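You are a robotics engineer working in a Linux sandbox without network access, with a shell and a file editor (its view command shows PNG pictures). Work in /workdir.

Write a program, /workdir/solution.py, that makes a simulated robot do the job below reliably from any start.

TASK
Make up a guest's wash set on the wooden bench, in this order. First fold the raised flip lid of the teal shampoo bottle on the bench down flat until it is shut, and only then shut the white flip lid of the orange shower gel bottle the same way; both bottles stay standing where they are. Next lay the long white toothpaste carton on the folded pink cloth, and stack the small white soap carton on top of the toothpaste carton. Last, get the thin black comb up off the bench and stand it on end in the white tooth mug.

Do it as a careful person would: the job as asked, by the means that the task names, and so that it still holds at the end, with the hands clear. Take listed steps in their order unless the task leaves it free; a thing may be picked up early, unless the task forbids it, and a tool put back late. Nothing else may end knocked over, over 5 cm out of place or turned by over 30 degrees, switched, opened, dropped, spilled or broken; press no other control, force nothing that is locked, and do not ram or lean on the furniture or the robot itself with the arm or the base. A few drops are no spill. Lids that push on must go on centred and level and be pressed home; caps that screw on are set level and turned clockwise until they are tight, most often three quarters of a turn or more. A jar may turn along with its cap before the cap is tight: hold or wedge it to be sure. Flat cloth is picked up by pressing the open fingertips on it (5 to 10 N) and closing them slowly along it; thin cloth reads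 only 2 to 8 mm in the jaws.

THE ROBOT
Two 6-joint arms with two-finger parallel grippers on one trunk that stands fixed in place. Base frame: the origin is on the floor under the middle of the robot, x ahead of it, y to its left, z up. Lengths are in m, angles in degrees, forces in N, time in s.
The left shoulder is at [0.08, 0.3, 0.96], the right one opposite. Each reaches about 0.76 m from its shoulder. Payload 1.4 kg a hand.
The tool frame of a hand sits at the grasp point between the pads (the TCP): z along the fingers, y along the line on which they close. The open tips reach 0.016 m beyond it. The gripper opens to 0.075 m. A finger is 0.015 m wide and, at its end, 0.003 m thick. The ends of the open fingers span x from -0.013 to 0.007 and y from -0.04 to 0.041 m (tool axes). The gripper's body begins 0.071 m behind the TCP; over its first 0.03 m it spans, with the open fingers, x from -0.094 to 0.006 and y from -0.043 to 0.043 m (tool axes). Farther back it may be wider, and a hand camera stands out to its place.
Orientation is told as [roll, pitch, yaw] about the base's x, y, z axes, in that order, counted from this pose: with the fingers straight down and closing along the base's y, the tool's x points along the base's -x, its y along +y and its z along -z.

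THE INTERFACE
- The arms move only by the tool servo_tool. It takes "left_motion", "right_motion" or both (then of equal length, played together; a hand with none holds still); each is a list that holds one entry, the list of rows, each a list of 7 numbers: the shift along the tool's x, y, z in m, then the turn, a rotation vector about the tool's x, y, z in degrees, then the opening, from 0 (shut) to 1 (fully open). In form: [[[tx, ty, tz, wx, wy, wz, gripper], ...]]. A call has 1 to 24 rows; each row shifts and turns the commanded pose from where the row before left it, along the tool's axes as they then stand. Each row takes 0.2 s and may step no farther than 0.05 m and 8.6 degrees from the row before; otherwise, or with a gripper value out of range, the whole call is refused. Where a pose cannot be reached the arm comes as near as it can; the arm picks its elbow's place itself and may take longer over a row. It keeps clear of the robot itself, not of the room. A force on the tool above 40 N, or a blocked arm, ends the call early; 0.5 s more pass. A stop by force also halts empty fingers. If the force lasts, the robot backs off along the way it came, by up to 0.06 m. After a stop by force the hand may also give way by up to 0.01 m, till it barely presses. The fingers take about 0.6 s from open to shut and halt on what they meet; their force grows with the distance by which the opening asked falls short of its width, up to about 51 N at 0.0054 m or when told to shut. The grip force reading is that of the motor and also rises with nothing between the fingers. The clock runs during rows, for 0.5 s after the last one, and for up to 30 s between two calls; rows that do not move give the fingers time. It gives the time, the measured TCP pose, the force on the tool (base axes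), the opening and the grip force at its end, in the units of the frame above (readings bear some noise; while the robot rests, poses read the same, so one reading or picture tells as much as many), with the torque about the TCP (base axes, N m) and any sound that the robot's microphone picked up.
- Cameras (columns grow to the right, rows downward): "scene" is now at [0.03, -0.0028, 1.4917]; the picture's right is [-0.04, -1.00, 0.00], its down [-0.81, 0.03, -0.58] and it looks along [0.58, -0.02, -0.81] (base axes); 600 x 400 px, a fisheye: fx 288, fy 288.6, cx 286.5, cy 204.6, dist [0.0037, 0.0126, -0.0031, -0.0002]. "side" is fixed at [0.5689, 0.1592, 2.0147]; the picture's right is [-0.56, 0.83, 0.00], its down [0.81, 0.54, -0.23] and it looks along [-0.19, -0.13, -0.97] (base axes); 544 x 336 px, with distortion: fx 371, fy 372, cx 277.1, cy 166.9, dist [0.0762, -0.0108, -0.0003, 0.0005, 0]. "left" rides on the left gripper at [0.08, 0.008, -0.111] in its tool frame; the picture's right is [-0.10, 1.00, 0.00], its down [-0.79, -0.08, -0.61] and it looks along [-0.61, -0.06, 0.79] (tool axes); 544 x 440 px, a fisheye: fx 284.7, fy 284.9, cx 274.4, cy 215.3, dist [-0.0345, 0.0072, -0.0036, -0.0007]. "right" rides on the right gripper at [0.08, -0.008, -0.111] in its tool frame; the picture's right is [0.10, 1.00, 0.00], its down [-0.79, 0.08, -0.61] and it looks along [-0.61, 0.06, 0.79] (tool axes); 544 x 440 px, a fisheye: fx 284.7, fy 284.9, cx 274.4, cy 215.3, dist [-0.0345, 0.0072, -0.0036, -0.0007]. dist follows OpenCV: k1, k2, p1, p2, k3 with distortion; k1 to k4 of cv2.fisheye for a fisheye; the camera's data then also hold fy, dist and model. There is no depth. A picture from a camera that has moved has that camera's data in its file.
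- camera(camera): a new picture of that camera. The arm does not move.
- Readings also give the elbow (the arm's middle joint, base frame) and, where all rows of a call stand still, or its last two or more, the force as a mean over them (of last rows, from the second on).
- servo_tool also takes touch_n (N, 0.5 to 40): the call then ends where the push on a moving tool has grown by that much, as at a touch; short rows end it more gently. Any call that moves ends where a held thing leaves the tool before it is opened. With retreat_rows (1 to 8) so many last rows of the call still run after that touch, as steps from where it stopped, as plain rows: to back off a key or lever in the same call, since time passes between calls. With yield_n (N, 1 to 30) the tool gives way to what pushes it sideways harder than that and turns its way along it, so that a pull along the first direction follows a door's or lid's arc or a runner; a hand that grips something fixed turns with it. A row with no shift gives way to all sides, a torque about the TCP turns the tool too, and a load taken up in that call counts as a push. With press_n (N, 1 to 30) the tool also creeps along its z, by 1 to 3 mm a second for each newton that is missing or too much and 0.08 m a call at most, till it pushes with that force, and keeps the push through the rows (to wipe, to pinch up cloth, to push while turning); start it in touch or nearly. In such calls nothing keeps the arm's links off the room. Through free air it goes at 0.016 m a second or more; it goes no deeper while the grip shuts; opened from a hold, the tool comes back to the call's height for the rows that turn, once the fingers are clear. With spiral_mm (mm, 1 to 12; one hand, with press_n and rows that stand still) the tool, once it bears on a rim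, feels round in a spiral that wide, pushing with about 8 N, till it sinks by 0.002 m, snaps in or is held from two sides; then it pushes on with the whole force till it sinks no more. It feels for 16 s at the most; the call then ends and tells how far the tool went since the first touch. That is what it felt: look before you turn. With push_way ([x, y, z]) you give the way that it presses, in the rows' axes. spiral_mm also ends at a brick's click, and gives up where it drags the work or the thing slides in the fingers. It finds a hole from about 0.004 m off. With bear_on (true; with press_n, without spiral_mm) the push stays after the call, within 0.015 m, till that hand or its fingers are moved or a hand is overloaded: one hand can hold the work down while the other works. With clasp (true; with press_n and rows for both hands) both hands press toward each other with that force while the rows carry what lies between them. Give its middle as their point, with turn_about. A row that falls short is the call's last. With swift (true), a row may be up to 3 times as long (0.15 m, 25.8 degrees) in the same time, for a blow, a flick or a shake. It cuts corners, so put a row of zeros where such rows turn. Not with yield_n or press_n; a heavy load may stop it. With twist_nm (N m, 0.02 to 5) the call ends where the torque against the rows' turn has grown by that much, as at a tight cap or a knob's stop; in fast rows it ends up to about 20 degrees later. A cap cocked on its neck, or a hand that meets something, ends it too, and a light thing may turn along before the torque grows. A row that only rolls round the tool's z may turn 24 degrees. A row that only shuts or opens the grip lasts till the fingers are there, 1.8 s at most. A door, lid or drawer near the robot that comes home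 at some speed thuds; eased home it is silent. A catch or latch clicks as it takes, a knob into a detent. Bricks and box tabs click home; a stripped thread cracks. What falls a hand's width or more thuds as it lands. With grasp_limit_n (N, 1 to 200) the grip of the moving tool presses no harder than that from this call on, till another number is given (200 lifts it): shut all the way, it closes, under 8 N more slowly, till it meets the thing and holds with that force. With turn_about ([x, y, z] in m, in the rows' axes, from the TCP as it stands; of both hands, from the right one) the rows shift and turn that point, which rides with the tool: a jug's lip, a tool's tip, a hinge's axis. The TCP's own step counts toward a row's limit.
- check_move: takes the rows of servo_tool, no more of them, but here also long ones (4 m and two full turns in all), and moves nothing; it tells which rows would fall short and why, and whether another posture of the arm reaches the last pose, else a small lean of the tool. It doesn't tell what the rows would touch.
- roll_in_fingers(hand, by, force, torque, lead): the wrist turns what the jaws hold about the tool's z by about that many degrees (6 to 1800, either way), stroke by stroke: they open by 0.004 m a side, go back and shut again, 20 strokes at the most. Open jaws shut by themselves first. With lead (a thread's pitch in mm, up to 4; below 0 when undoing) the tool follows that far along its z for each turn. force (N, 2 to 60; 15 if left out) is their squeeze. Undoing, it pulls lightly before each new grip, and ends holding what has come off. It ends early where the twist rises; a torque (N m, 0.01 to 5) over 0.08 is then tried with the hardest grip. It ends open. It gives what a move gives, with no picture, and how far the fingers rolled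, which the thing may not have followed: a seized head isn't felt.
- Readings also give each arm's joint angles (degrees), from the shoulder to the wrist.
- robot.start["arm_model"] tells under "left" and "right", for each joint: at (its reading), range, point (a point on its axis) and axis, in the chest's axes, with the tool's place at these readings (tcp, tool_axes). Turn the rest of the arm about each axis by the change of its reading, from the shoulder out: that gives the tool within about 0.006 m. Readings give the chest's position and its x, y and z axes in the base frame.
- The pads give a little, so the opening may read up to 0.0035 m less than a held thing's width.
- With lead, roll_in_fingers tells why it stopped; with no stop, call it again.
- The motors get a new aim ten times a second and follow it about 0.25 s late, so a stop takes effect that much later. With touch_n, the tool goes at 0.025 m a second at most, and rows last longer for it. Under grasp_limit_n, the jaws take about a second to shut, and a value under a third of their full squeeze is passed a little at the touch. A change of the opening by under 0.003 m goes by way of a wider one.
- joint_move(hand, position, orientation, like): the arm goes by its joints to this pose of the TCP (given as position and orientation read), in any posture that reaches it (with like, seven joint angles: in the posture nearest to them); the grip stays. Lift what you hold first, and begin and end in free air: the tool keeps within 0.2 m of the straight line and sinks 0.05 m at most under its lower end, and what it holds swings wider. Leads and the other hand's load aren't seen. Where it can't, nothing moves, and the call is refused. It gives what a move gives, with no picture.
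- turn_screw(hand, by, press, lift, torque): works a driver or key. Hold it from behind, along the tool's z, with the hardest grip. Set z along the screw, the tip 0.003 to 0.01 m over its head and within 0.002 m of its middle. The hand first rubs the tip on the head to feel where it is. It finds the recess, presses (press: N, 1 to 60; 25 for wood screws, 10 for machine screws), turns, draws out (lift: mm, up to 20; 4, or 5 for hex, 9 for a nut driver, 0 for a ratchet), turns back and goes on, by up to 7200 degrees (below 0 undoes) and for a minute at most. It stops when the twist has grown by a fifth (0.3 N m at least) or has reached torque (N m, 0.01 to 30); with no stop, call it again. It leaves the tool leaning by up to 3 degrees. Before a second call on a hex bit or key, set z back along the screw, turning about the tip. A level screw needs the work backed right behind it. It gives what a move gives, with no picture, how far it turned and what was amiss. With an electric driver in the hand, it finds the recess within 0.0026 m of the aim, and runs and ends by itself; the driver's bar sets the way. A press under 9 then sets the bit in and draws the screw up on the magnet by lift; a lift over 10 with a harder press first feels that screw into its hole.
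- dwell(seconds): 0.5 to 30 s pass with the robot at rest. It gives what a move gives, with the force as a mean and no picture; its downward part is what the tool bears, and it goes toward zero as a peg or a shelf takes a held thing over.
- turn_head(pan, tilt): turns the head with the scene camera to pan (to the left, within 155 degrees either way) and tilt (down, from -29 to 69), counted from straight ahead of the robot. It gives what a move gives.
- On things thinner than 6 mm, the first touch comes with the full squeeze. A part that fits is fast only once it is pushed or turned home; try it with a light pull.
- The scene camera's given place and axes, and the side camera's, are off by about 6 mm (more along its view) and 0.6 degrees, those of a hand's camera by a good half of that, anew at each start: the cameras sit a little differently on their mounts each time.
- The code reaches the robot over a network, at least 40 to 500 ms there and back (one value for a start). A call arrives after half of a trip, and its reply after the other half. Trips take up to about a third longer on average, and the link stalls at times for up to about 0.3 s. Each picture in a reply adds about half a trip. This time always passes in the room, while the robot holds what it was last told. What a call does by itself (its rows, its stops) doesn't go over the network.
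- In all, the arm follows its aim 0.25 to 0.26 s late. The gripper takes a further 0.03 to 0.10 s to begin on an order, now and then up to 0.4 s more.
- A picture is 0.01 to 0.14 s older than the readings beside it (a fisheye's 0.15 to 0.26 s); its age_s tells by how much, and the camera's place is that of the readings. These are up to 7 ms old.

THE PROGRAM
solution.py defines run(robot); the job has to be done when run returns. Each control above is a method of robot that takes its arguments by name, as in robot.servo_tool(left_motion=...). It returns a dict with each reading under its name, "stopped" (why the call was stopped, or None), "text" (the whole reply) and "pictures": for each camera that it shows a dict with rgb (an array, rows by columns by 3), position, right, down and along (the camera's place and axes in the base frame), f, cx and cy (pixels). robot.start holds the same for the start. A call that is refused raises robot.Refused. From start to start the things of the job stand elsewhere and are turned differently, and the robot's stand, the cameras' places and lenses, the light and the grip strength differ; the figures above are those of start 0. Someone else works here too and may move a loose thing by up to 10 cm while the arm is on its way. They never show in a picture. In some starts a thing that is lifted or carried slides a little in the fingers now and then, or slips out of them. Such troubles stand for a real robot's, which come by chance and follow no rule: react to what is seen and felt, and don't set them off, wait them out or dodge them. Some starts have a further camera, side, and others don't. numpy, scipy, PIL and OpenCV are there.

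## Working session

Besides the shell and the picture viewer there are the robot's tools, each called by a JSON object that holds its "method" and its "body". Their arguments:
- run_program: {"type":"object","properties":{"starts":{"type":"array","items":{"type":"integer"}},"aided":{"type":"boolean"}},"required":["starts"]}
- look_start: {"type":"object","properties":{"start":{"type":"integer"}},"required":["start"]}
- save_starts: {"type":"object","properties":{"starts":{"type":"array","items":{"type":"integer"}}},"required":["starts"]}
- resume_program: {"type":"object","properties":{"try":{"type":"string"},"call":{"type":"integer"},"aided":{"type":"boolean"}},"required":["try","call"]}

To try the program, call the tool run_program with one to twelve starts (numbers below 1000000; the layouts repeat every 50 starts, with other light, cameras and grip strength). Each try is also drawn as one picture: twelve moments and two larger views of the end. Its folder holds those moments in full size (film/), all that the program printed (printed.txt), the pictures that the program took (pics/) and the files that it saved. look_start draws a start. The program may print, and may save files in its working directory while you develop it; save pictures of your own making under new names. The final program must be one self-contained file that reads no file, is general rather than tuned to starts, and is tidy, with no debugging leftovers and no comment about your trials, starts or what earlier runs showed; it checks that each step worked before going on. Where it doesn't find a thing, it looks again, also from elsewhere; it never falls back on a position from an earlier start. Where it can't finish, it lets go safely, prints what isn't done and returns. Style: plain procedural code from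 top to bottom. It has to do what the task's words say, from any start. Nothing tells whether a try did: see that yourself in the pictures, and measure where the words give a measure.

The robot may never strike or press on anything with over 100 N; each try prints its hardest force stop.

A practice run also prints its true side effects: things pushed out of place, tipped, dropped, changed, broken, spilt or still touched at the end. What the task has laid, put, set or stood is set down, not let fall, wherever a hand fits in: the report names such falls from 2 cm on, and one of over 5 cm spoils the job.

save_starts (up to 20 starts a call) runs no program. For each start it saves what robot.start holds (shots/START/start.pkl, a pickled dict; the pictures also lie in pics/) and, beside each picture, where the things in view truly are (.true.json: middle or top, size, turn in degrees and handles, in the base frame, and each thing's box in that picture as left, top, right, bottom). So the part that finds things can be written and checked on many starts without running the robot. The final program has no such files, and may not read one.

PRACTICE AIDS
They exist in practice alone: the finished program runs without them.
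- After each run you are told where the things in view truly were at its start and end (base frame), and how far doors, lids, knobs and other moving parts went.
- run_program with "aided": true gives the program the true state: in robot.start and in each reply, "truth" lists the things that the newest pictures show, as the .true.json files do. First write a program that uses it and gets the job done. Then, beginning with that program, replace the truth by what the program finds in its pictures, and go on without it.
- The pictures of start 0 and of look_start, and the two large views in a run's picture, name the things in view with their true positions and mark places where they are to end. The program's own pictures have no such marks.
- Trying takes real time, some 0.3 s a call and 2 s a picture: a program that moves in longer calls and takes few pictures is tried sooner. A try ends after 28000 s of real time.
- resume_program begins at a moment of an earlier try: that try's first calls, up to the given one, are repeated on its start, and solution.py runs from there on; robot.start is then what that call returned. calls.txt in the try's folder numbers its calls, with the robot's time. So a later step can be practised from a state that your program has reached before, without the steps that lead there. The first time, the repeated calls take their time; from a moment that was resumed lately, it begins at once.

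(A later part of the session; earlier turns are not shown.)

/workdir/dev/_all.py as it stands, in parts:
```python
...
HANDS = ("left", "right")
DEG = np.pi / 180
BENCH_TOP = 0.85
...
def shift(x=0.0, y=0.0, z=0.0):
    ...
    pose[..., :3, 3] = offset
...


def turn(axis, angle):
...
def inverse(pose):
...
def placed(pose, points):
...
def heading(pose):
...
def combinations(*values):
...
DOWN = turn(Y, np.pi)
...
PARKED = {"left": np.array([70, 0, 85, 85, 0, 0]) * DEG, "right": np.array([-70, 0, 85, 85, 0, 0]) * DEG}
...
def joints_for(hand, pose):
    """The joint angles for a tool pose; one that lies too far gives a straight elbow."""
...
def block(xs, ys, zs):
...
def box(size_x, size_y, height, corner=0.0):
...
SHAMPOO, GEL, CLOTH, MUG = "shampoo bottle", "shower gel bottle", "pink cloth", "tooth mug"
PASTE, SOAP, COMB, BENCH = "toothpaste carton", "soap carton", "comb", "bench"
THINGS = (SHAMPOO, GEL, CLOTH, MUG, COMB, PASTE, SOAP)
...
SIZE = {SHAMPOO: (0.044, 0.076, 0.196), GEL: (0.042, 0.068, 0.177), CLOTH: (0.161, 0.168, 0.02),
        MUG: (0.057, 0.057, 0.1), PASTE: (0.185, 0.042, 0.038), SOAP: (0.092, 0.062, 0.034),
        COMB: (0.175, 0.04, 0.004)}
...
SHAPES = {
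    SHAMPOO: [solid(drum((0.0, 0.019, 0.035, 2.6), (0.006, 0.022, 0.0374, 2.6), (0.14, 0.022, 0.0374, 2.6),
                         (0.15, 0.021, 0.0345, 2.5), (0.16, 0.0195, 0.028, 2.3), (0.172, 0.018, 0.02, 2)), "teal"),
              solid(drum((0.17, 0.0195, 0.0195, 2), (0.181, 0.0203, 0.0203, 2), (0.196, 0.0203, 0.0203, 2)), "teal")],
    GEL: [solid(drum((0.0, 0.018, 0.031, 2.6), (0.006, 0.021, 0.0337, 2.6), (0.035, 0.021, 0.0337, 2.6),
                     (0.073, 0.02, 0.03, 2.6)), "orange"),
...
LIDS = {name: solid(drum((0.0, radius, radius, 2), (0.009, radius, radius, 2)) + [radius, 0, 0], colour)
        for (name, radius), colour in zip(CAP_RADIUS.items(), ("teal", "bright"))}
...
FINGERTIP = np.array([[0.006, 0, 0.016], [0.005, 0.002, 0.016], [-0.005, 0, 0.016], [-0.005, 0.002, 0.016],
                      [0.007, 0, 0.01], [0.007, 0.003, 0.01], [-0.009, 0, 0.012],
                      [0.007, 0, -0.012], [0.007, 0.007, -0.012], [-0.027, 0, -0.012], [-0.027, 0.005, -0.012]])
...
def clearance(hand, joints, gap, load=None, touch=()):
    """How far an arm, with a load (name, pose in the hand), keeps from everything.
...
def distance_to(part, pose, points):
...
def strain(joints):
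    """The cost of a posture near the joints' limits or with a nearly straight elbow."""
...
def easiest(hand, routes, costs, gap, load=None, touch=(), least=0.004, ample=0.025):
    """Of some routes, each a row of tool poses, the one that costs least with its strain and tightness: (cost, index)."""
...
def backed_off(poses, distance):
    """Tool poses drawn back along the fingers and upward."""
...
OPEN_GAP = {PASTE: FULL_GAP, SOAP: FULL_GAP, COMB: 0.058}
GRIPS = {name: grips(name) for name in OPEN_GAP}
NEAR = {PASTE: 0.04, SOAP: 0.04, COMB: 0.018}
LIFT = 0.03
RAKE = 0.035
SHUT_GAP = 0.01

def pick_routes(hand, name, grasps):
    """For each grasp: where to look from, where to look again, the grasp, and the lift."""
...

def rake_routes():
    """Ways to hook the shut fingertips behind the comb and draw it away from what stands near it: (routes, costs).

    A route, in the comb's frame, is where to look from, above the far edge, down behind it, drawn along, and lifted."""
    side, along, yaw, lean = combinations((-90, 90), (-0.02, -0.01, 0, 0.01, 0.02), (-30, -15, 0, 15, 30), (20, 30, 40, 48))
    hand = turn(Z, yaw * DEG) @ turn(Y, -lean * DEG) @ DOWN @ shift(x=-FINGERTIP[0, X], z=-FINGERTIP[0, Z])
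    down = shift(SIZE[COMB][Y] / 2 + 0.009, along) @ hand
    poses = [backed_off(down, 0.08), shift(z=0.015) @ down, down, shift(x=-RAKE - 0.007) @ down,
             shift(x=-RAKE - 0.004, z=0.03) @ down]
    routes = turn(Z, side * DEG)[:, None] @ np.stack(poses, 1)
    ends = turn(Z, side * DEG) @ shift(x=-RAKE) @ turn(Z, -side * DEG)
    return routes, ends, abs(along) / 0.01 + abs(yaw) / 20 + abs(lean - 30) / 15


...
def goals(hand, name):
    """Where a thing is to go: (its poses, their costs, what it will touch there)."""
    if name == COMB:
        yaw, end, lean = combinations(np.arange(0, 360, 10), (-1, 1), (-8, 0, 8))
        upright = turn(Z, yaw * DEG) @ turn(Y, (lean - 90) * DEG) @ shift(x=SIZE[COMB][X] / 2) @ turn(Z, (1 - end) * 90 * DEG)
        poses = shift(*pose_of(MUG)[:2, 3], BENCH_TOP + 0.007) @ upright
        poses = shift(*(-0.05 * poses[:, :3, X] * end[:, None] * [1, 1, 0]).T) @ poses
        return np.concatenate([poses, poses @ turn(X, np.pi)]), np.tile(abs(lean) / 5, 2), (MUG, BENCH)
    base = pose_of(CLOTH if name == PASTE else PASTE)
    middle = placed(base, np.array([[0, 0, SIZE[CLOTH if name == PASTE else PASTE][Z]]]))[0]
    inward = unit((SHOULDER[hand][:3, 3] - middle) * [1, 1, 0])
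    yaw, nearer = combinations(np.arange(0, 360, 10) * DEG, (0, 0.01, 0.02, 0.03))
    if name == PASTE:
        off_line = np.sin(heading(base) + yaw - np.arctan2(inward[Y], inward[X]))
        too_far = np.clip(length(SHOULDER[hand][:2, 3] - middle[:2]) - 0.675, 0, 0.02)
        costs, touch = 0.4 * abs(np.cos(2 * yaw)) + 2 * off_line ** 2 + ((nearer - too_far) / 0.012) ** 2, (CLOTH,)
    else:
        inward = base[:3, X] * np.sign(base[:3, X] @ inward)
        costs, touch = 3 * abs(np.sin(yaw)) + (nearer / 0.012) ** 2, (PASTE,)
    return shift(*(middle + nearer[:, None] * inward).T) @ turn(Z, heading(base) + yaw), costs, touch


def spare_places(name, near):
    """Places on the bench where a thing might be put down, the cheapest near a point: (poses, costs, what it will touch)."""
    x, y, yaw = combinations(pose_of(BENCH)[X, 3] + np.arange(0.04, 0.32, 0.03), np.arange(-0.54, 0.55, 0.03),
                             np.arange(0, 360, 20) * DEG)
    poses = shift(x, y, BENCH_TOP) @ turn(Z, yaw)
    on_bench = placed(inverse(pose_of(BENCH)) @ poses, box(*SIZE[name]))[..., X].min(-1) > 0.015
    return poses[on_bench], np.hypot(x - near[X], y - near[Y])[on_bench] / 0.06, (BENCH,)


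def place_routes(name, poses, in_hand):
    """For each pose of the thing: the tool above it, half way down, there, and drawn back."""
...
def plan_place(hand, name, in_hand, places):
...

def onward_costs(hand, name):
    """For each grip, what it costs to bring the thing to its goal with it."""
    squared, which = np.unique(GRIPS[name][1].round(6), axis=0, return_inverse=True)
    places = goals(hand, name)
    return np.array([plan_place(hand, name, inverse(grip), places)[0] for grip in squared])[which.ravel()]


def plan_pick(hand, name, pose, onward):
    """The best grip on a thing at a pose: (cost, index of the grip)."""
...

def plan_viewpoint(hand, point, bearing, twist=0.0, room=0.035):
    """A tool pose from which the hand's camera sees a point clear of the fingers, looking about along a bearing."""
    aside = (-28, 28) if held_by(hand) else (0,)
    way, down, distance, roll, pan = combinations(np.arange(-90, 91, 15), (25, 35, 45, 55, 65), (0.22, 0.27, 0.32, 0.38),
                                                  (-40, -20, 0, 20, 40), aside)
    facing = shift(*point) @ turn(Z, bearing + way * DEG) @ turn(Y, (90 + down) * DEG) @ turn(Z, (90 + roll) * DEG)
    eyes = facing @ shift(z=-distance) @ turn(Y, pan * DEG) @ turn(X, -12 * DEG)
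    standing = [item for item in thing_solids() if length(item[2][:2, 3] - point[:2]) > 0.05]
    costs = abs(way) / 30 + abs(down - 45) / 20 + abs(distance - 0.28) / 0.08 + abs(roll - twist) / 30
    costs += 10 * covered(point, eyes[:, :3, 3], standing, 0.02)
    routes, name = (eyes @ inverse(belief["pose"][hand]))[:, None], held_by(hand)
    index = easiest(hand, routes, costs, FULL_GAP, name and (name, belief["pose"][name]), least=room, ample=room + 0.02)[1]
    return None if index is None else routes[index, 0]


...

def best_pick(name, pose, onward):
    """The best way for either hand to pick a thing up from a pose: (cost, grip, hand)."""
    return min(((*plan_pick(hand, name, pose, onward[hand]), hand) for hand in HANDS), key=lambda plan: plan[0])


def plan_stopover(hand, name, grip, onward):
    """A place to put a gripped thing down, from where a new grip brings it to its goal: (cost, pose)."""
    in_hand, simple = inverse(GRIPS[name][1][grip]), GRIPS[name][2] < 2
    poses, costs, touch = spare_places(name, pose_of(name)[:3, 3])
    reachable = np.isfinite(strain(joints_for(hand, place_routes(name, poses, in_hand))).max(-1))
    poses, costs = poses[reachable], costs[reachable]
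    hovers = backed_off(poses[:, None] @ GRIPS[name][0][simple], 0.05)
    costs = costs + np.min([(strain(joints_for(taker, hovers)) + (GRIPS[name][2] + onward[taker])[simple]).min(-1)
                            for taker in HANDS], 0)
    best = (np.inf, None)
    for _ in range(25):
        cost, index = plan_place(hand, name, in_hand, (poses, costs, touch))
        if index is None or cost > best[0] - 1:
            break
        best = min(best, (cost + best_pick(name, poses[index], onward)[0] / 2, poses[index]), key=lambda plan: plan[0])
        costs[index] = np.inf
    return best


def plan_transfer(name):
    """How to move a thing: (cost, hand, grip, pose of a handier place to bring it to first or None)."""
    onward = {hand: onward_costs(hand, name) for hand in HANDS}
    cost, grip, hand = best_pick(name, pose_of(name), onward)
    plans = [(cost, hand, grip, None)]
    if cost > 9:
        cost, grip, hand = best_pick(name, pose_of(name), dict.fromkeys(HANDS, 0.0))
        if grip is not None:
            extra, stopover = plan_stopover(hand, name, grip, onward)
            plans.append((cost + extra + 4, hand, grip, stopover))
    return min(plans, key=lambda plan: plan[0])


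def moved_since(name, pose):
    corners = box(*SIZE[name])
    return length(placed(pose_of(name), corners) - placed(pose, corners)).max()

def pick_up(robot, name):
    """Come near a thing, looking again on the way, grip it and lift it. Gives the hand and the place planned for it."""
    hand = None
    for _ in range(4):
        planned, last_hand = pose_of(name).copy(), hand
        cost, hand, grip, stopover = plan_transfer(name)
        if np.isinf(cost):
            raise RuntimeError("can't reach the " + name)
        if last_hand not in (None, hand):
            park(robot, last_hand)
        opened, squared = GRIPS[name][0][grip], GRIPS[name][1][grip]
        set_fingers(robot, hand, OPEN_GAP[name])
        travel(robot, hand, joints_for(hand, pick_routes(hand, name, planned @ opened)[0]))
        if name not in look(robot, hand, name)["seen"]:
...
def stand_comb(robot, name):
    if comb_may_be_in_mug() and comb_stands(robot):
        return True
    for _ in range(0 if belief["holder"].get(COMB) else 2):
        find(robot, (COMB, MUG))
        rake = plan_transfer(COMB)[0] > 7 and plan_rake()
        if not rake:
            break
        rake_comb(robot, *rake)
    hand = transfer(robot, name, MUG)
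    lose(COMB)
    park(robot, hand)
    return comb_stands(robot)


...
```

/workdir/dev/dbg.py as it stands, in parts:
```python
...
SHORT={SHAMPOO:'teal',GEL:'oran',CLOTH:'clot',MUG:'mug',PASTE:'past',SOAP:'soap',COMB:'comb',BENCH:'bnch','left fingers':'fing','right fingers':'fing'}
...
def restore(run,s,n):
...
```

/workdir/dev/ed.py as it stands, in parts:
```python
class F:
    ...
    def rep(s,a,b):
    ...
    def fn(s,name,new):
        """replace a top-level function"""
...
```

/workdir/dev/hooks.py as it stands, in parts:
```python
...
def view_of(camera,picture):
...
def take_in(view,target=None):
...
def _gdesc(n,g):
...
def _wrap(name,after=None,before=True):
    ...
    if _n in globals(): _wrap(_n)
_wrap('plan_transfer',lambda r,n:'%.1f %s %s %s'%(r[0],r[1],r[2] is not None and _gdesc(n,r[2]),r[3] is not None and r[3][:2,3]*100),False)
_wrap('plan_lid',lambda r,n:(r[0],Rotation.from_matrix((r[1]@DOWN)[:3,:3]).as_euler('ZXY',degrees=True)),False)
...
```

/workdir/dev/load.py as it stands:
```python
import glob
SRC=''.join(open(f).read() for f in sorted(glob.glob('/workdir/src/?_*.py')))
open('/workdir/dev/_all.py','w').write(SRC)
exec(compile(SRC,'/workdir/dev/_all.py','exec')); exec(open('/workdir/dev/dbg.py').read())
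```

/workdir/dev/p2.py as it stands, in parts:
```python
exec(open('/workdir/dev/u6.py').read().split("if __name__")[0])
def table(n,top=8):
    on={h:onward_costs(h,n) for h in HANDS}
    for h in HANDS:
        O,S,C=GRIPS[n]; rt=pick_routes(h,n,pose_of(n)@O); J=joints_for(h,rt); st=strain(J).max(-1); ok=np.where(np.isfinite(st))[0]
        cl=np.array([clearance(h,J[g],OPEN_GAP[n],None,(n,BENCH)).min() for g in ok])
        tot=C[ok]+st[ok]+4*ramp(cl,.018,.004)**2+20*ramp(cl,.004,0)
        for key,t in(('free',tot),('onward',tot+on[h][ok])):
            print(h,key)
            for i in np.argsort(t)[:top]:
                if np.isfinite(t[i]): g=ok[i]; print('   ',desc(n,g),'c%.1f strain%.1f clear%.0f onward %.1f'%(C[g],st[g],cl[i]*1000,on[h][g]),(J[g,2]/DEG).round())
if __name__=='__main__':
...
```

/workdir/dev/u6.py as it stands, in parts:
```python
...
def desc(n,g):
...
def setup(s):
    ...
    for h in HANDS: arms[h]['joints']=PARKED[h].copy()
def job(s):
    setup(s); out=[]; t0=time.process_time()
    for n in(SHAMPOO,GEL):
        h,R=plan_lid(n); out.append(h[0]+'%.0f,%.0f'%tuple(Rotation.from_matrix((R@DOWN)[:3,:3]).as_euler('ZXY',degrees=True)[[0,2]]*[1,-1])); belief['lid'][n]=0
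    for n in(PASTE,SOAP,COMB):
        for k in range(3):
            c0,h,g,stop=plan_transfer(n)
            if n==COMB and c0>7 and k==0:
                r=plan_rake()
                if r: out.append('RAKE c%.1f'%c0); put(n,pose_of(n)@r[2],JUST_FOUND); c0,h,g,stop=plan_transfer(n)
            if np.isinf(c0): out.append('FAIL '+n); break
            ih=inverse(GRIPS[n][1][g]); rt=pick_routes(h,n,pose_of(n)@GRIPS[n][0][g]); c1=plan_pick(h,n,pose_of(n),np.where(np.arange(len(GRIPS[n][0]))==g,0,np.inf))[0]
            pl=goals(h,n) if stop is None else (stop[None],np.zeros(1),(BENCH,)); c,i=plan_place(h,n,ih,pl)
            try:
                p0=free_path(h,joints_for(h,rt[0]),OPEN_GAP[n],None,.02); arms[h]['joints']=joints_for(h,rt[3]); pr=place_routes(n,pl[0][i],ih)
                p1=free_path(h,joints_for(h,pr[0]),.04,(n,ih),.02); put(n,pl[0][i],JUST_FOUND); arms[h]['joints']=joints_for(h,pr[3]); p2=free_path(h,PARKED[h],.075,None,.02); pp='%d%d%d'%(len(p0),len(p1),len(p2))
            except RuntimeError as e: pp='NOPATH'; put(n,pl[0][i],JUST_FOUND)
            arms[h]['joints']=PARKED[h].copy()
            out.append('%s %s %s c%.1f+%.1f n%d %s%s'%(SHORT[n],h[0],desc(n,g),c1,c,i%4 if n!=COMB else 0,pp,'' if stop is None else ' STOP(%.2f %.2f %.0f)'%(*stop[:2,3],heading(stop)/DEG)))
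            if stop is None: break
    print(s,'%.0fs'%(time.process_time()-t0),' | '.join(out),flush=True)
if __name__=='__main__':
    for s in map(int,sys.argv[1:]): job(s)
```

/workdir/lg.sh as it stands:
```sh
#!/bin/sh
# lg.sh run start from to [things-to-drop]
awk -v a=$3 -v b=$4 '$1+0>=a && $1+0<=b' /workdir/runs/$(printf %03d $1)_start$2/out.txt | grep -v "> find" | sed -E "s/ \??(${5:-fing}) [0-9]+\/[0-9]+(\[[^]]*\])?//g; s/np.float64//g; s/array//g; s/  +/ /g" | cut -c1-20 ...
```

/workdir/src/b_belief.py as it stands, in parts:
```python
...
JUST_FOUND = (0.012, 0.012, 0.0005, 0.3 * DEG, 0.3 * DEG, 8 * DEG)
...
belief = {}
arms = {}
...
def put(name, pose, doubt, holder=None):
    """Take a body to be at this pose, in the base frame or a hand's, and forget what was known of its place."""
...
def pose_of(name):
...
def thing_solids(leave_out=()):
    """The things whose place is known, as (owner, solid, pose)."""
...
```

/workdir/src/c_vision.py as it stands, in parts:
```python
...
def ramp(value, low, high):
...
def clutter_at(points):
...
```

```bash
cd /workdir && export OPENBLAS_NUM_THREADS=1 && python dev/p2.py 20 35 117; python dev/p2.py 20 31 123; ./lg.sh 20 35 105 260 'teal|oran|fing|past|soap|clot' | grep -E "plan_transfer|rake|TROUBLE|# |comb_in" ; ./lg.sh 20 31 100 200 'teal|oran|fing|past|soap|clot' | grep -E "plan_transfer|rake|TROUBLE|# |comb_in"
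```

```text
{'toothpaste carton': 2980, 'soap carton': 348, 'comb': 536} [18, 30, 23, 6, 92, 20, 9, 18, 42, 18, 42]
[ 0.52 -0.  ] -90.59116372525688
left free
    x-60 yaw180 roll0 lean-25 c0.0 strain0.6 clear31 onward inf [ -16.   50.   52.   70.   24. -107.]
    x-60 yaw180 roll0 lean-32 c0.2 strain0.4 clear17 onward inf [ -14.   50.   57.   65.   31. -106.]
    x-68 yaw180 roll0 lean-25 c0.6 strain0.4 clear31 onward inf [ -15.   50.   53.   70.   24. -106.]
    x-68 yaw180 roll0 lean-32 c0.8 strain0.2 clear17 onward inf [ -13.   50.   57.   65.   31. -105.]
    x-60 yaw-0 roll0 lean35 c0.4 strain0.6 clear30 onward inf [-22.  51.  45.  70.  32.  65.]
left onward
right free
    x50 yaw168 roll0 lean35 c3.0 strain0.0 clear12 onward inf [ 23.  45.  56.  57. -28. -49.]
    x60 yaw168 roll0 lean35 c2.3 strain0.0 clear7 onward inf [ 22.  45.  57.  57. -28. -50.]
    x50 yaw180 roll0 lean35 c1.1 strain0.5 clear6 onward inf [ 22.  51.  46.  69. -32. -63.]
    x76 yaw168 roll0 lean25 c2.6 strain0.4 clear8 onward inf [ 23.  49.  46.  69. -20. -52.]
    x60 yaw156 roll0 lean44 c6.6 strain0.0 clear17 onward 17.4 [ 21.  36.  76.  33. -29. -35.]
right onward
    x68 yaw156 roll0 lean44 c7.1 strain0.0 clear18 onward 16.4 [ 20.  36.  76.  34. -30. -36.]
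    x60 yaw156 roll0 lean44 c6.6 strain0.0 clear17 onward 17.4 [ 21.  36.  76.  33. -29. -35.]
    x60 yaw-0 roll0 lean-25 c0.0 strain0.7 clear-30 onward 0.0 [ 16.  49.  55.  69. -24. 108.]
    x60 yaw-0 roll0 lean-32 c0.2 strain0.6 clear-29 onward 0.0 [ 14.  49.  59.  64. -31. 107.]
    x68 yaw-0 roll0 lean-25 c0.6 strain0.5 clear-29 onward 0.0 [ 15.  49.  55.  69. -24. 107.]
{'toothpaste carton': 2980, 'soap carton': 348, 'comb': 536} [18, 30, 23, 6, 92, 20, 9, 18, 42, 18, 42]
[ 0.46 -0.  ] -81.6392771500397
left free
    x-60 yaw-0 roll0 lean35 c0.4 strain0.0 clear9 onward inf [-26.  32.  79.  48.  28.  50.]
    x-76 yaw-0 roll0 lean25 c1.1 strain0.0 clear10 onward inf [-27.  34.  72.  59.  20.  52.]
    x-60 yaw12 roll0 lean35 c2.3 strain0.0 clear18 onward inf [-27.  29.  84.  40.  23.  37.]
    x-50 yaw-0 roll0 lean44 c1.9 strain0.0 clear11 onward inf [-24.  30.  85.  37.  36.  48.]
    x-68 yaw12 roll0 lean25 c2.1 strain0.0 clear12 onward inf [-29.  33.  74.  53.  16.  38.]
left onward
right free
    x-60 yaw168 roll0 lean25 c7.1 strain1.1 clear11 onward inf [ 40.  53.  40.  69. -18. -43.]
    x-68 yaw168 roll0 lean25 c7.6 strain1.8 clear14 onward inf [ 41.  54.  37.  70. -18. -43.]
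    x-76 yaw168 roll0 lean25 c8.1 strain2.8 clear15 onward inf [ 42.  56.  35.  71. -17. -42.]
    x-76 yaw156 roll0 lean25 c10.2 strain1.0 clear20 onward inf [ 42.  53.  40.  65. -13. -30.]
    x-76 yaw168 roll0 lean35 c10.7 strain0.0 clear12 onward inf [ 39.  47.  53.  54. -25. -41.]
right onward
    x60 yaw-0 roll0 lean-15 c0.1 strain0.0 clear-47 onward 0.6 [ 20.  42.  63.  72. -15. 102.]
    x50 yaw-0 roll0 lean-15 c0.8 strain0.0 clear-39 onward 0.5 [ 21.  43.  62.  72. -15. 103.]
    x68 yaw-0 roll0 lean-15 c0.7 strain0.0 clear-47 onward 0.8 [ 19.  42.  63.  72. -15. 101.]
    x60 yaw-0 roll0 lean-5 c0.7 strain0.9 clear-19 onward 0.3 [ 23.  44.  57.  78.  -5. 105.]
    x76 yaw-0 roll0 lean-15 c1.2 strain0.0 clear-47 onward 0.6 [ 18.  42.  64.  72. -15. 100.]
108 # -> True cpu 4
108 # stand_comb comb
109 = plan_transfer 0.8 right x60 yaw-0 roll0 lean-32 False
110 = plan_transfer 0.8 right x60 yaw-0 roll0 lean-32 False
118 = plan_transfer 23.5 right x68 yaw156 roll0 lean44 False
135 TROUBLE can't set the comb down as it is held ['stand_comb', 'transfer', 'set_down']
135 # g
151 # -> None cpu 1
151 # stand_comb comb
152 = plan_transfer 19.2 right x68 yaw180 roll0 lean44 False
152 > rake_comb left
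168 = plan_transfer 35.3 left x60 yaw180 roll0 lean35 [61.2 6. ]
169 = plan_transfer 35.3 left x60 yaw180 roll0 lean35 [61.2 6. ]
196 = plan_transfer 21.9 right x68 yaw-168 roll0 lean44 False
218 TROUBLE can't set the comb down as it is held ['stand_comb', 'transfer', 'set_down']
218 # g
235 # -> None cpu 5
235 # stand_comb comb
236 = plan_transfer 6.9 right x68 yaw180 roll0 lean35 [ 58.1 -45. ]
237 = plan_transfer 6.8 right x68 yaw180 roll0 lean35 [ 58.1 -45. ]
115 # -> True cpu 4
115 # stand_comb comb
116 = plan_transfer 8.4 right x-68 yaw168 roll0 lean15 False
117 = plan_transfer 8.4 right x-68 yaw168 roll0 lean15 False
124 = plan_transfer 20.1 right x-68 yaw168 roll0 lean25 [ 45.7 -24. ]
140 TROUBLE no clear path ['stand_comb', 'transfer', 'set_down', 'travel', 'free_path', 'free_path', 'free_path', 'free_path']
140 # g
141 TROUBLE no clear path ['clear_hands', 'set_down', 'travel', 'free_path', 'free_path', 'free_path', 'free_path']
141 # stand_comb comb
141 TROUBLE can't set the comb down as it is held ['stand_comb', 'transfer', 'set_down']
141 # g
142 TROUBLE no clear path ['clear_hands', 'set_down', 'travel', 'free_path', 'free_path', 'free_path', 'free_path']
142 # stand_comb comb
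142 TROUBLE can't set the comb down as it is held ['stand_comb', 'transfer', 'set_down']
142 # g
143 TROUBLE no clear path ['clear_hands', 'set_down', 'travel', 'free_path', 'free_path', 'free_path', 'free_path']
143 # stand_comb comb
143 TROUBLE can't set the comb down as it is held ['stand_comb', 'transfer', 'set_down']
143 # g
144 TROUBLE no clear path ['clear_hands', 'set_down', 'travel', 'free_path', 'free_path', 'free_path', 'free_path']
144 # stand_comb comb
144 TROUBLE can't set the comb down as it is held ['stand_comb', 'transfer', 'set_down']
144 # g
145 TROUBLE no clear path ['clear_hands', 'set_down', 'travel', 'free_path', 'free_path', 'free_path', 'free_path']
145 # stand_comb comb
145 TROUBLE can't set the comb down as it is held ['stand_comb', 'transfer', 'set_down']
145 # g
146 TROUBLE no clear path ['clear_hands', 'set_down', 'travel', 'free_path', 'free_path', 'free_path', 'free_path']
146 # stand_comb comb
146 TROUBLE can't set the comb down as it is held ['stand_comb', 'transfer', 'set_down']
146 # g
147 TROUBLE no clear path ['clear_hands', 'set_down', 'travel', 'free_path', 'free_path', 'free_path', 'free_path']
147 # stand_comb comb
147 TROUBLE can't set the comb down as it is held ['stand_comb', 'transfer', 'set_down']
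147 # g
148 TROUBLE no clear path ['clear_hands', 'set_down', 'travel', 'free_path', 'free_path', 'free_path', 'free_path']
148 # stand_comb comb
148 TROUBLE can't set the comb down as it is held ['stand_comb', 'transfer', 'set_down']
148 # g
149 TROUBLE no clear path ['clear_hands', 'set_down', 'travel', 'free_path', 'free_path', 'free_path', 'free_path']
149 # stand_comb comb
149 TROUBLE can't set the comb down as it is held ['stand_comb', 'transfer', 'set_down']
149 # g
150 TROUBLE no clear path ['clear_hands', 'set_down', 'travel', 'free_path', 'free_path', 'free_path', 'free_path']
150 # give_up_hold right
160 # -> None cpu 0
```

```bash
cd /workdir && export OPENBLAS_NUM_THREADS=1 && cat > /tmp/e2.py <<'EOF'
exec(open('/workdir/dev/ed.py').read())
d=F('d'); f=F('f')
d.rep('(-1, 1), (-8, 0, 8))','(-1, 1), (-14, -8, 0, 8, 14))')
d.rep('np.tile(abs(lean) / 5, 2)','np.tile((lean / 7) ** 2, 2)')
d.rep('RAKE = 0.035\n','')
d.fn('rake_routes','''
def rake_routes(side, distance):
    """Ways to hook the shut fingertips behind the comb and draw it a distance along the bench: (routes, costs).

    A route, in the comb's frame, is where to look from, above the far edge, down behind it, drawn along, and lifted."""
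    along, yaw, lean = combinations((-0.02, -0.01, 0, 0.01, 0.02), (-30, -15, 0, 15, 30), (20, 30, 40, 48))
    hand = turn(Z, yaw * DEG) @ turn(Y, -lean * DEG) @ DOWN @ shift(x=-FINGERTIP[0, X], z=-FINGERTIP[0, Z])
    down = shift(SIZE[COMB][Y] / 2 + 0.009, along) @ hand
    poses = [backed_off(down, 0.08), shift(z=0.015) @ down, down, shift(x=-distance - 0.007) @ down,
             shift(x=-distance - 0.004, z=0.03) @ down]
    return turn(Z, side * np.pi / 2) @ np.stack(poses, 1), abs(along) / 0.01 + abs(yaw) / 20 + abs(lean - 30) / 15
''')
d.fn('plan_rake','')
d.fn('spare_places','''
def elbow_room(name, poses):
    """How far a thing at these poses would lie from the others, the tall ones counting as wider than they are."""
    points = placed(poses, block(np.linspace(-0.5, 0.5, 7), (-0.5, 0.5), (0.5,)) * SIZE[name])
    rooms = [distance_to(part, pose, points) - 0.1 * SIZE[owner][Z] for owner, part, pose in thing_solids((name,))]
    return np.min(rooms + [np.where(clutter_at(points) > 0, 0, 1)], (0, -1))


def spare_places(name, near):
    """Places on the bench where a thing might be put down, the cheapest near a point: (poses, costs, what it will touch)."""
    x, y, yaw = combinations(pose_of(BENCH)[X, 3] + np.arange(0.04, 0.32, 0.03), np.arange(-0.54, 0.55, 0.03),
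                             np.arange(0, 360, 20) * DEG)
    poses = shift(x, y, BENCH_TOP) @ turn(Z, yaw)
    room = elbow_room(name, poses)
    free = (room > 0.005) & (placed(inverse(pose_of(BENCH)) @ poses, box(*SIZE[name]))[..., X].min(-1) > 0.015)
    return poses[free], (np.hypot(x - near[X], y - near[Y]) / 0.1 + 3 * ramp(room, 0.04, 0.005))[free], (BENCH,)
''')
d.rep('''def plan_viewpoint(''','''def best_pick(name, pose, onward):
    """The best way for either hand to pick a thing up from a pose: (cost, grip, hand)."""
    return min(((*plan_pick(hand, name, pose, onward[hand]), hand) for hand in HANDS), key=lambda plan: plan[0])


def plan_stopover(name, pose, onward, best):
    """A plan to put a thing down where a new grip brings it to its goal, if that beats the best plan so far."""
    opened, squared, grip_costs = GRIPS[name]
    poses, costs, touch = spare_places(name, pose[:3, 3])
    totals = np.array([grip_costs + onward[hand] for hand in HANDS])
    handy = totals < np.sort(totals, None)[60]
    taking = np.min([(strain(joints_for(hand, backed_off(poses[:, None] @ opened[grips], 0.05))) + total[grips])
                     .min(-1, initial=np.inf) for hand, total, grips in zip(HANDS, totals, handy)], 0)
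    onward = {hand: np.where(grips, onward[hand], np.inf) for hand, grips in zip(HANDS, handy)}
    for hand, side in itertools.product(HANDS, (-1, 1)):
        picking, grip = plan_pick(hand, name, pose, np.where(squared[:, Y, Y] * side > 0, DETOUR, np.inf))
        if grip is None:
            continue
        in_hand = inverse(squared[grip])
        bounds = picking + costs + strain(joints_for(hand, place_routes(name, poses, in_hand))).max(-1) + taking
        for index in np.argsort(bounds)[:80]:
            if bounds[index] < best[0] - 0.5:
                cost = picking + plan_place(hand, name, in_hand, (poses[[index]], costs[[index]], touch))[0]
                cost += best_pick(name, poses[index], onward)[0] if cost + taking[index] < best[0] else np.inf
                best = (cost, hand, grip, poses[index]) if cost < best[0] else best
    return best


def plan_transfer(name, pose, onward):
    """How to move a thing from a pose: (cost, hand, grip, pose of a handier place to bring it to first or None)."""
    cost, grip, hand = best_pick(name, pose, onward)
    direct = (cost, hand, grip, None)
    return plan_stopover(name, pose, onward, direct) if cost > DETOUR + 2 else direct


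def plan_rake():
    """The hand, the route and the comb's shift for a rake that makes the comb easier to get, or None."""
    pose, onward = pose_of(COMB), onward_costs(COMB)
    least, best = plan_transfer(COMB, pose, onward)[0], None
    for side, distance in itertools.product((-1, 1), (0.022, 0.035)) if least > DETOUR + 2 else ():
        end = shift(y=-side * distance)
        on_bench = (inverse(pose_of(BENCH)) @ pose @ end)[X, 3] > 0.022
        if on_bench and elbow_room(COMB, pose @ end) > elbow_room(COMB, pose):
            routes, costs = rake_routes(side, distance)
            for hand in HANDS:
                cost, index = easiest(hand, pose @ routes, costs, SHUT_GAP, touch=(COMB, BENCH), least=-0.002, ample=0.012)
                cost = 2 + cost / 4 + min(plan_transfer(COMB, pose @ end, onward)[0], 100) if cost < least else np.inf
                if cost < least:
                    least, best = cost, (hand, routes[index], end)
    return best


def plan_viewpoint(''')
d.fn('onward_costs','''
def onward_costs(name):
    """For each hand and grip, what it costs to bring the thing to its goal with it."""
    squared, which = np.unique(GRIPS[name][1].round(6), axis=0, return_inverse=True)
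    places = {hand: goals(hand, name) for hand in HANDS}
    return {hand: np.array([plan_place(hand, name, inverse(grip), places[hand])[0] for grip in squared])[which.ravel()]
            for hand in HANDS}
''')
d.rep('LIFT = 0.03\n','LIFT = 0.03\nDETOUR = 5\n')
f.fn('best_pick',''); f.fn('plan_stopover',''); f.fn('plan_transfer','')
f.rep('= plan_transfer(name)','= plan_transfer(name, planned, onward_costs(name))')
f.rep('rake = plan_transfer(COMB)[0] > 7 and plan_rake()','rake = plan_rake()')
EOF
python /tmp/e2.py
python - <<'EOF'
import re
s=open('/workdir/dev/u6.py').read()
s=s.replace("c0,h,g,stop=plan_transfer(n)\n            if n==COMB and c0>7 and k==0:\n                r=plan_rake()\n                if r: out.append('RAKE c%.1f'%c0); put(n,pose_of(n)@r[2],JUST_FOUND); c0,h,g,stop=plan_transfer(n)",
"c0,h,g,stop=plan_transfer(n,pose_of(n),onward_costs(n))\n            for _ in range(2 if n==COMB and k==0 else 0):\n                r=plan_rake()\n                if not r: break\n                out.append('RAKE%s %.0f c%.1f'%(r[0][0],r[2][1,3]*1000,c0)); put(n,pose_of(n)@r[2],JUST_FOUND); c0,h,g,stop=plan_transfer(n,pose_of(n),onward_costs(n))")
s=s.replace("def job(s):\n    setup(s); out=[]; t0=time.process_time()\n    for n in(SHAMPOO,GEL):","def job(s,only=None):\n    only or setup(s); out=[]; t0=time.process_time()\n    for n in () if only else (SHAMPOO,GEL):").replace("for n in(PASTE,SOAP,COMB):","for n in only or (PASTE,SOAP,COMB):")
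open('/workdir/dev/u6.py','w').write(s)
s=open('/workdir/dev/hooks.py').read()
s=s.replace("_wrap('plan_transfer',lambda r,n:'%.1f %s %s %s'%(r[0],r[1],r[2] is not None and _gdesc(n,r[2]),r[3] is not None and r[3][:2,3]*100),False)","_wrap('plan_transfer',lambda r,n,p,o:'%s %.0f: %.1f %s %s %s'%(p[:2,3]*100,heading(p)/DEG,r[0],r[1],r[2] is not None and _gdesc(n,r[2]),r[3] is not None and (r[3][:2,3]*100,round(heading(r[3])/DEG))),False)")
open('/workdir/dev/hooks.py','w').write(s)
EOF
cat > dev/p4.py <<'EOF'
exec(open('/workdir/dev/u6.py').read().split("if __name__")[0])
for run,s,k in((20,35,117),(20,31,123)):
    cam,pic,T=restore(run,s,k); take_in(view_of(cam,pic),COMB)
    for h in HANDS: arms[h]['joints']=PARKED[h].copy()
    job(s,(COMB,))
EOF
python dev/p4.py
```

```text
{'toothpaste carton': 2980, 'soap carton': 348, 'comb': 536} [18, 30, 23, 6, 92, 20, 9, 18, 42, 18, 42]
35 27s comb r x50 yaw168 roll0 lean35 c3.9+0.7 n0 241 STOP(0.58 -0.45 -140) | comb r x60 yaw-0 roll0 lean-25 c0.9+0.0 n0 121
31 64s RAKEr -35 c16.2 | comb r x-60 yaw180 roll0 lean15 c6.2+2.0 n0 231
```

```bash
cd /workdir && export OPENBLAS_NUM_THREADS=1 && cat > /tmp/e3.py <<'EOF'
exec(open('/workdir/dev/ed.py').read())
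d=F('d')
d.fn('plan_rake','''
def plan_rake():
    """The hand, the route and the comb's shift for a rake that makes the comb easier to get, or None."""
    pose, onward = pose_of(COMB), onward_costs(COMB)
    least, best = plan_transfer(COMB, pose, onward)[0], None
    for distance, side in itertools.product((0.035, 0.022), (-1, 1)):
        end = shift(y=-side * distance)
        on_bench = (inverse(pose_of(BENCH)) @ pose @ end)[X, 3] > 0.022
        if least > DETOUR + 2 and on_bench and elbow_room(COMB, pose @ end) > elbow_room(COMB, pose):
            routes, costs = rake_routes(side, distance)
            cost, index, hand = min(((*easiest(hand, pose @ routes, costs, SHUT_GAP, None, (COMB, BENCH), -0.002, 0.012), hand)
                                     for hand in HANDS), key=lambda plan: plan[0])
            if 2 + cost / 4 < least:
                cost = 2 + cost / 4 + min(plan_transfer(COMB, pose @ end, onward)[0], 100)
                least, best = (cost, (hand, routes[index], end)) if cost < least else (least, best)
    return best
''')
EOF
python /tmp/e3.py; (python dev/u6.py $(seq 0 2 39) > /tmp/a.txt &  python dev/u6.py $(seq 1 2 39) > /tmp/b.txt; wait); cat /tmp/a.txt /tmp/b.txt | sort -n | sed -E 's/ yaw/ y/g; s/ roll0//g; s/ lean/ l/g' | cut -c1-260
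```

```text
0 24s r-0,70 | r-0,70 | past l x0 y-0 l28 c0.1+0.4 n0 111 | soap l x0 y180 l28 c0.3+0.5 n0 121 | comb r x60 y-0 l-25 c0.9+0.0 n0 131
{'toothpaste carton': 2980, 'soap carton': 348, 'comb': 536} [18, 30, 23, 6, 92, 20, 9, 18, 42, 18, 42]
{'toothpaste carton': 2980, 'soap carton': 348, 'comb': 536} [18, 30, 23, 6, 92, 20, 9, 18, 42, 18, 42]
1 28s r-0,70 | r-0,70 | past l x-45 y-0 l48 c2.5+1.4 n2 111 | soap l x30 y180 l48 c3.5+4.6 n2 121 | RAKEr -35 cinf | comb r x60 y-12 l-15 c1.9+0.0 n0 131
2 12s r-0,70 | r-0,70 | past l x15 y180 l48 c1.4+0.8 n0 121 | soap l x0 y180 l42 c2.8+2.8 n1 121 | comb r x60 y-0 l-32 c1.1+1.3 n0 131
3 12s r-0,70 | r-0,70 | past l x-30 y-0 l42 c1.3+0.7 n0 121 | soap l x30 y180 roll8 l42 c7.6+0.6 n0 121 | comb r x60 y-0 l-32 c0.3+0.0 n0 221
4 24s r-0,70 | r-0,70 | past l x15 y180 l35 c0.5+0.4 n0 121 | soap l x10 y180 l48 c2.6+0.0 n0 121 | comb r x-60 y180 l-25 c0.0+0.0 n0 131
5 57s r-0,70 | r-0,70 | past l x0 y180 l28 c0.1+0.7 n0 111 | soap l x-10 y-0 l28 c1.5+0.0 n0 121 | RAKEr -35 c28.8 | comb l x-60 y168 l-32 c3.1+1.3 n0 122
6 21s r-0,70 | l-0,70 | past l x0 y-0 l35 c0.4+0.4 n0 111 | soap l x10 y180 l35 c0.6+0.1 n0 121 | comb r x-76 y-168 l-32 c5.3+0.6 n0 121
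7 21s r-0,70 | l-0,70 | past l x0 y180 roll-8 l28 c2.2+0.7 n0 121 | soap l x0 y180 l28 c0.1+0.0 n0 121 | comb r x76 y-0 l-25 c1.4+0.0 n0 141
8 26s r-0,70 | l-0,70 | past l x-15 y-0 l35 c0.5+0.7 n0 121 | soap l x0 y180 l42 c0.8+0.0 n0 121 | comb r x-68 y168 l-32 c4.0+0.0 n0 121
9 11s r-0,70 | r-0,70 | past l x45 y168 l48 c4.3+0.8 n0 121 | soap l x0 y180 l42 c2.8+2.8 n1 131 | comb r x76 y-0 l-32 c2.6+0.0 n0 121
10 11s r-0,70 | l-0,70 | past l x15 y180 l35 c0.5+0.6 n0 121 | soap l x0 y180 l42 c0.8+0.1 n0 121 | comb r x-60 y180 l-25 c0.0+0.0 n0 121
11 17s r-0,70 | r-0,70 | past l x45 y180 l48 c2.5+1.0 n0 111 | soap l x30 y180 l48 c4.5+2.8 n1 121 | comb l x76 y-12 l-15 c18.5+5.3 n0 132
12 12s r-0,70 | r-0,70 | past l x30 y-168 roll24 l48 c10.7+1.0 n0 121 | soap l x20 y180 l48 c2.9+2.2 n1 121 | comb r x-76 y168 l-25 c3.7+0.0 n0 221
13 17s r-0,70 | l-0,70 | past l x0 y180 l28 c0.1+0.7 n0 121 | soap l x0 y180 l28 c2.0+0.7 n0 121 | comb r x-60 y180 l-32 c0.4+0.0 n0 121
14 14s r-0,70 | r-0,70 | past l x-15 y-0 l28 c0.2+0.7 n0 121 | soap l x0 y180 l35 c0.4+0.0 n0 121 | comb r x60 y-0 l-32 c0.6+0.0 n0 121
15 25s r-0,70 | r-0,70 | past l x45 y180 l48 c3.2+0.5 n0 121 | soap l x20 y180 l48 c2.9+3.2 n1 121 | RAKEr -22 c7.3 | comb r x60 y-12 l-15 c1.6+0.0 n0 231
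16 15s r-0,70 | l-0,70 | past l x0 y-0 l28 c0.1+0.7 n0 111 | soap l x0 y180 l35 c0.4+0.0 n0 121 | comb r x-60 y180 l5 c1.9+0.0 n0 232
17 30s r-0,70 | r-0,70 | past l x-15 y-0 l28 c0.2+0.7 n0 111 | soap l x0 y180 l35 c0.4+0.0 n0 121 | comb r x-60 y-0 l25 c0.2+0.0 n0 221
18 15s r-0,70 | l-0,70 | past l x0 y-0 l35 c0.4+0.7 n0 121 | soap l x0 y-0 l42 c0.8+0.0 n0 121 | comb r x-60 y180 l-32 c0.4+0.0 n0 121
19 15s r-0,70 | l-0,70 | past l x0 y-0 l28 c0.1+0.8 n0 121 | soap l x0 y180 l35 c0.9+0.0 n0 121 | comb r x-60 y180 l-32 c2.1+0.0 n0 121
20 22s r-0,70 | r-0,70 | past l x15 y180 l48 c1.4+0.8 n0 121 | soap l x0 y180 l42 c2.8+2.8 n1 121 | comb l x60 y-12 l-25 c3.8+4.0 n0 122
21 33s r-0,70 | l-0,70 | past l x0 y180 l28 c0.8+0.4 n0 121 | soap l x0 y180 l28 c0.1+0.1 n0 121 | comb r x68 y180 l25 c1.5+1.4 n0 241
22 18s r-0,70 | l-0,70 | past l x0 y168 roll-8 l42 c6.1+0.7 n0 121 | soap l x10 y180 l42 c1.0+0.1 n0 121 | comb r x-68 y180 l-25 c1.5+0.0 n0 331
23 23s r-0,70 | l-0,70 | past l x0 y180 l35 c0.4+0.7 n0 111 | soap l x10 y180 l35 c0.6+0.1 n0 121 | comb r x-60 y180 l-25 c0.0+0.0 n0 131
24 10s r-0,70 | r-0,70 | past l x-45 y-12 roll-24 l42 c10.7+0.7 n0 121 | soap l x20 y180 l48 c2.4+0.7 n0 121 | comb r x-60 y180 l-15 c0.9+0.0 n0 121
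25 39s r-0,70 | l-0,70 | past l x0 y-0 l28 c0.1+0.8 n0 121 | soap l x0 y180 l35 c0.9+0.0 n0 121 | RAKEr -35 c30.7 | comb r x60 y-0 l-32 c0.7+0.0 n0 121
26 14s r-0,70 | r-0,70 | past l x-45 y-0 l48 c2.5+1.6 n2 121 | soap l x30 y180 l48 c4.5+2.8 n1 121 | comb r x-60 y168 l-15 c3.3+0.0 n0 131
27 19s r-0,70 | l-0,70 | past l x15 y180 l35 c0.5+0.8 n0 121 | soap l x0 y180 l42 c0.9+0.2 n0 121 | comb r x60 y-0 l-25 c0.0+0.0 n0 131
28 12s r-0,70 | r-0,70 | past l x15 y156 l48 c5.2+0.7 n0 121 | soap l x30 y180 l48 c4.7+0.2 n0 121 | comb r x-60 y168 l-15 c3.5+0.0 n0 221
29 36s r-0,70 | r-0,70 | past l x-15 y-0 l28 c0.2+0.9 n0 121 | soap l x0 y180 l35 c0.9+0.0 n0 121 | comb r x-76 y-168 l-32 c3.7+0.3 n0 131
30 16s r-0,70 | l-0,70 | past l x15 y180 l35 c0.5+0.4 n0 121 | soap l x10 y180 l28 c2.5+0.6 n0 121 | comb r x60 y-0 l-32 c1.0+0.0 n0 121
31 39s r-0,70 | l-0,70 | past l x0 y-0 l28 c0.1+0.8 n0 121 | soap l x0 y180 l35 c0.9+0.0 n0 121 | comb r x68 y-0 l15 c5.1+1.7 n0 231
32 19s r-0,70 | l-0,70 | past l x0 y-0 l28 c0.1+0.7 n0 121 | soap l x10 y180 l28 c4.3+0.2 n0 121 | comb r x-60 y180 l-32 c0.4+0.2 n0 141
33 19s r-0,70 | r-0,70 | past l x-30 y-0 l48 c1.8+0.5 n0 121 | soap l x10 y180 l48 c1.9+1.8 n1 121 | comb r x76 y-0 l-25 c3.8+0.0 n0 231
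34 10s r-0,70 | r-0,70 | past l x0 y180 l28 c0.1+0.7 n0 121 | soap l x-10 y-0 l35 c2.0+0.0 n0 121 | comb r x68 y-0 l-32 c0.8+0.0 n0 121
35 16s r-0,70 | r-0,70 | past l x-45 y-0 l48 c2.5+1.3 n0 111 | soap l x-30 y-0 l48 c3.5+4.0 n2 121 | comb r x-68 y180 l-25 c0.7+0.0 n0 221
36 44s r-0,70 | l-0,70 | past l x0 y-0 l20 c0.0+0.6 n0 121 | soap l x10 y180 l20 c2.3+0.4 n0 121 | comb r x-60 y180 l-25 c0.1+0.0 n0 121
37 22s r-0,70 | l-0,70 | past l x15 y180 l28 c0.2+0.6 n0 121 | soap l x0 y-0 l35 c0.4+0.0 n0 121 | comb r x-68 y180 l-32 c0.9+0.0 n0 221
38 16s r-0,70 | r-0,70 | past l x15 y-168 l48 c3.9+1.3 n0 121 | soap l x30 y180 l48 c7.2+0.5 n0 121 | comb r x-60 y168 l-15 c2.8+0.0 n0 121
39 39s r-0,70 | l-0,70 | past l x15 y180 l28 c0.2+0.7 n0 111 | soap l x0 y180 l35 c0.4+0.0 n0 121 | comb r x60 y-0 l-25 c0.0+0.0 n0 131
```

```bash
cd /workdir && export OPENBLAS_NUM_THREADS=1 && grep -E "plan_transfer|rake" runs/018_start11/out.txt; cat > dev/p5.py <<'EOF'
exec(open('/workdir/dev/u6.py').read().split("if __name__")[0])
def table(n,top=8):
    on=onward_costs(n)
    for h in HANDS:
        O,S,C=GRIPS[n]; rt=pick_routes(h,n,pose_of(n)@O); J=joints_for(h,rt); st=strain(J).max(-1); ok=np.where(np.isfinite(st))[0]
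        cl=np.array([clearance(h,J[g],OPEN_GAP[n],None,(n,BENCH)).min() for g in ok])
        tot=C[ok]+st[ok]+4*ramp(cl,.018,.004)**2+20*ramp(cl,.004,0)+100*(cl<0)
        for key,t in(('free',tot),('onward',tot+on[h][ok])):
            print(h,key)
            for i in np.argsort(t)[:top]:
                if np.isfinite(t[i]): g=ok[i]; print('   ',desc(n,g),'c%.1f strain%.1f clear%.0f onward %.1f'%(C[g],st[g],cl[i]*1000,on[h][g]),(J[g,2]/DEG).round())
if __name__=='__main__':
    setup(int(sys.argv[1]))
    for n in LIDS: belief['lid'][n]=0
    put(PASTE,pose_of(CLOTH)@shift(z=.02),JUST_FOUND); put(SOAP,pose_of(CLOTH)@shift(z=.058),JUST_FOUND)
    print([(SHORT[n],pose_of(n)[:2,3].round(3)) for n in THINGS+(BENCH,)],heading(pose_of(COMB))/DEG); table(COMB,4)
EOF
python dev/p5.py 11
```

```text
 47  = plan_transfer 3.5 left x-45 yaw-0 roll0 lean48 False
 74  = plan_transfer 7.6 left x-30 yaw-0 roll0 lean48 False
104 = plan_transfer 18.8 left x-60 yaw-0 roll0 lean35 [54.8 13.3]
105  = plan_transfer 18.8 left x-60 yaw-0 roll0 lean35 [54.8 13.3]
136  = plan_transfer 7.7 left x-60 yaw180 roll0 lean-5 False
{'toothpaste carton': 2980, 'soap carton': 348, 'comb': 536} [18, 30, 23, 6, 92, 20, 9, 18, 42, 18, 42]
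[('teal', array([ 0.61, -0.15])), ('oran', array([ 0.61, -0.03])), ('clot', array([0.72, 0.18])), ('mug', array([ 0.56, -0.3 ])), ('comb', array([ 0.52, -0.04])), ('past', array([0.72, 0.18])), ('soap', array([0.72, 0.18])), ('bnch', array([0.48, 0.  ]))] 105.0
left free
    x60 yaw180 roll0 lean35 c0.4 strain0.0 clear20 onward inf [-28.  46.  55.  53.  25.  41.]
    x68 yaw180 roll0 lean35 c1.0 strain0.0 clear23 onward inf [-27.  45.  57.  53.  25.  42.]
    x50 yaw180 roll0 lean35 c1.1 strain0.0 clear17 onward inf [-29.  48.  52.  54.  24.  40.]
    x60 yaw180 roll0 lean44 c1.2 strain0.0 clear20 onward inf [-26.  41.  67.  39.  32.  40.]
left onward
    x76 yaw-12 roll0 lean-15 c2.7 strain15.8 clear50 onward 5.3 [ -23.   49.   51.   73.   13. -117.]
    x68 yaw-12 roll0 lean-15 c2.2 strain19.8 clear50 onward 5.1 [ -24.   50.   48.   74.   13. -118.]
right free
    x-76 yaw24 roll0 lean-32 c12.9 strain1.1 clear13 onward inf [ 35.  56.  45.  76.  32. -95.]
    x-68 yaw24 roll0 lean-32 c12.4 strain1.6 clear13 onward inf [ 36.  57.  43.  78.  32. -94.]
    x76 yaw-24 roll0 lean35 c13.4 strain0.7 clear11 onward inf [ 32.  52.  43.  60. -26. -43.]
    x76 yaw-24 roll0 lean44 c15.3 strain0.0 clear12 onward inf [ 30.  47.  57.  45. -33. -42.]
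right onward
    x-60 yaw168 roll0 lean-32 c2.2 strain0.8 clear-7 onward 0.0 [  8.  56.  45.  75. -32.  96.]
    x-50 yaw168 roll0 lean-32 c2.9 strain0.3 clear-18 onward 0.0 [ 10.  55.  47.  74. -32.  98.]
    x-60 yaw168 roll0 lean-25 c1.7 strain1.7 clear-21 onward 0.0 [ 10.  56.  43.  78. -25.  98.]
    x-50 yaw168 roll0 lean-25 c2.4 strain1.4 clear-31 onward 0.0 [ 11.  55.  43.  78. -25.  99.]
```

```bash
cd /workdir && export OPENBLAS_NUM_THREADS=1 && cat > /tmp/e4.py <<'EOF'
exec(open('/workdir/dev/ed.py').read())
d=F('d')
d.rep('handy = totals < np.sort(totals, None)[60]','handy = totals < np.sort(totals)[:, [40]]')
d.rep('np.arange(0.04, 0.32, 0.03)','np.arange(0.036, 0.25, 0.03)')
d.rep('np.arange(0, 360, 20) * DEG)\n    poses = shift(x, y','np.arange(0, 360, 15) * DEG)\n    poses = shift(x, y')
EOF
python /tmp/e4.py; cat > dev/p6.py <<'EOF'
exec(open('/workdir/dev/u6.py').read().split("if __name__")[0])
def after_cartons(s):
    setup(s)
    for n in LIDS: belief['lid'][n]=0
    put(PASTE,pose_of(CLOTH)@shift(z=.02),JUST_FOUND); put(SOAP,pose_of(PASTE)@shift(z=.038),JUST_FOUND)
if __name__=='__main__':
  R=np.random.default_rng(int(sys.argv[1]))
  for s in map(int,sys.argv[2:]):
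    after_cartons(s); p=pose_of(COMB).copy()
    for _ in range(200 if int(sys.argv[1]) else 0):
        a=R.uniform(0,6.28); r=R.uniform(.05,.1); q=shift(r*np.cos(a),r*np.sin(a))@p@turn(Z,R.normal(0,.15))
        pts=placed(q,SHAPES[COMB][0]['skin']); room=min(distance_to(part,there,pts).min() for _,part,there in thing_solids((COMB,)))
        if room>.012 and pts[:,0].min()>pose_of(BENCH)[0,3]-.005: put(COMB,q,JUST_FOUND); break
    print('at',(pose_of(COMB)[:2,3]*100).round(),round(heading(pose_of(COMB))/DEG),end=' '); job(s,(COMB,))
EOF
(python dev/p6.py 0 11 20 6 31 > /tmp/a.txt; python dev/p6.py 1 $(seq 0 2 39) >> /tmp/a.txt) &  python dev/p6.py 2 $(seq 1 2 39) > /tmp/b.txt; wait; cat /tmp/a.txt /tmp/b.txt | grep -v "^{" | sed -E 's/ yaw/ y/g; s/ roll0//g; s/ lean/ l/g' | cut -c1-260
```

```text
Still running in the background as job /tmp/bash_jobs.1000/9ca841c4831a (pid 6076).
```

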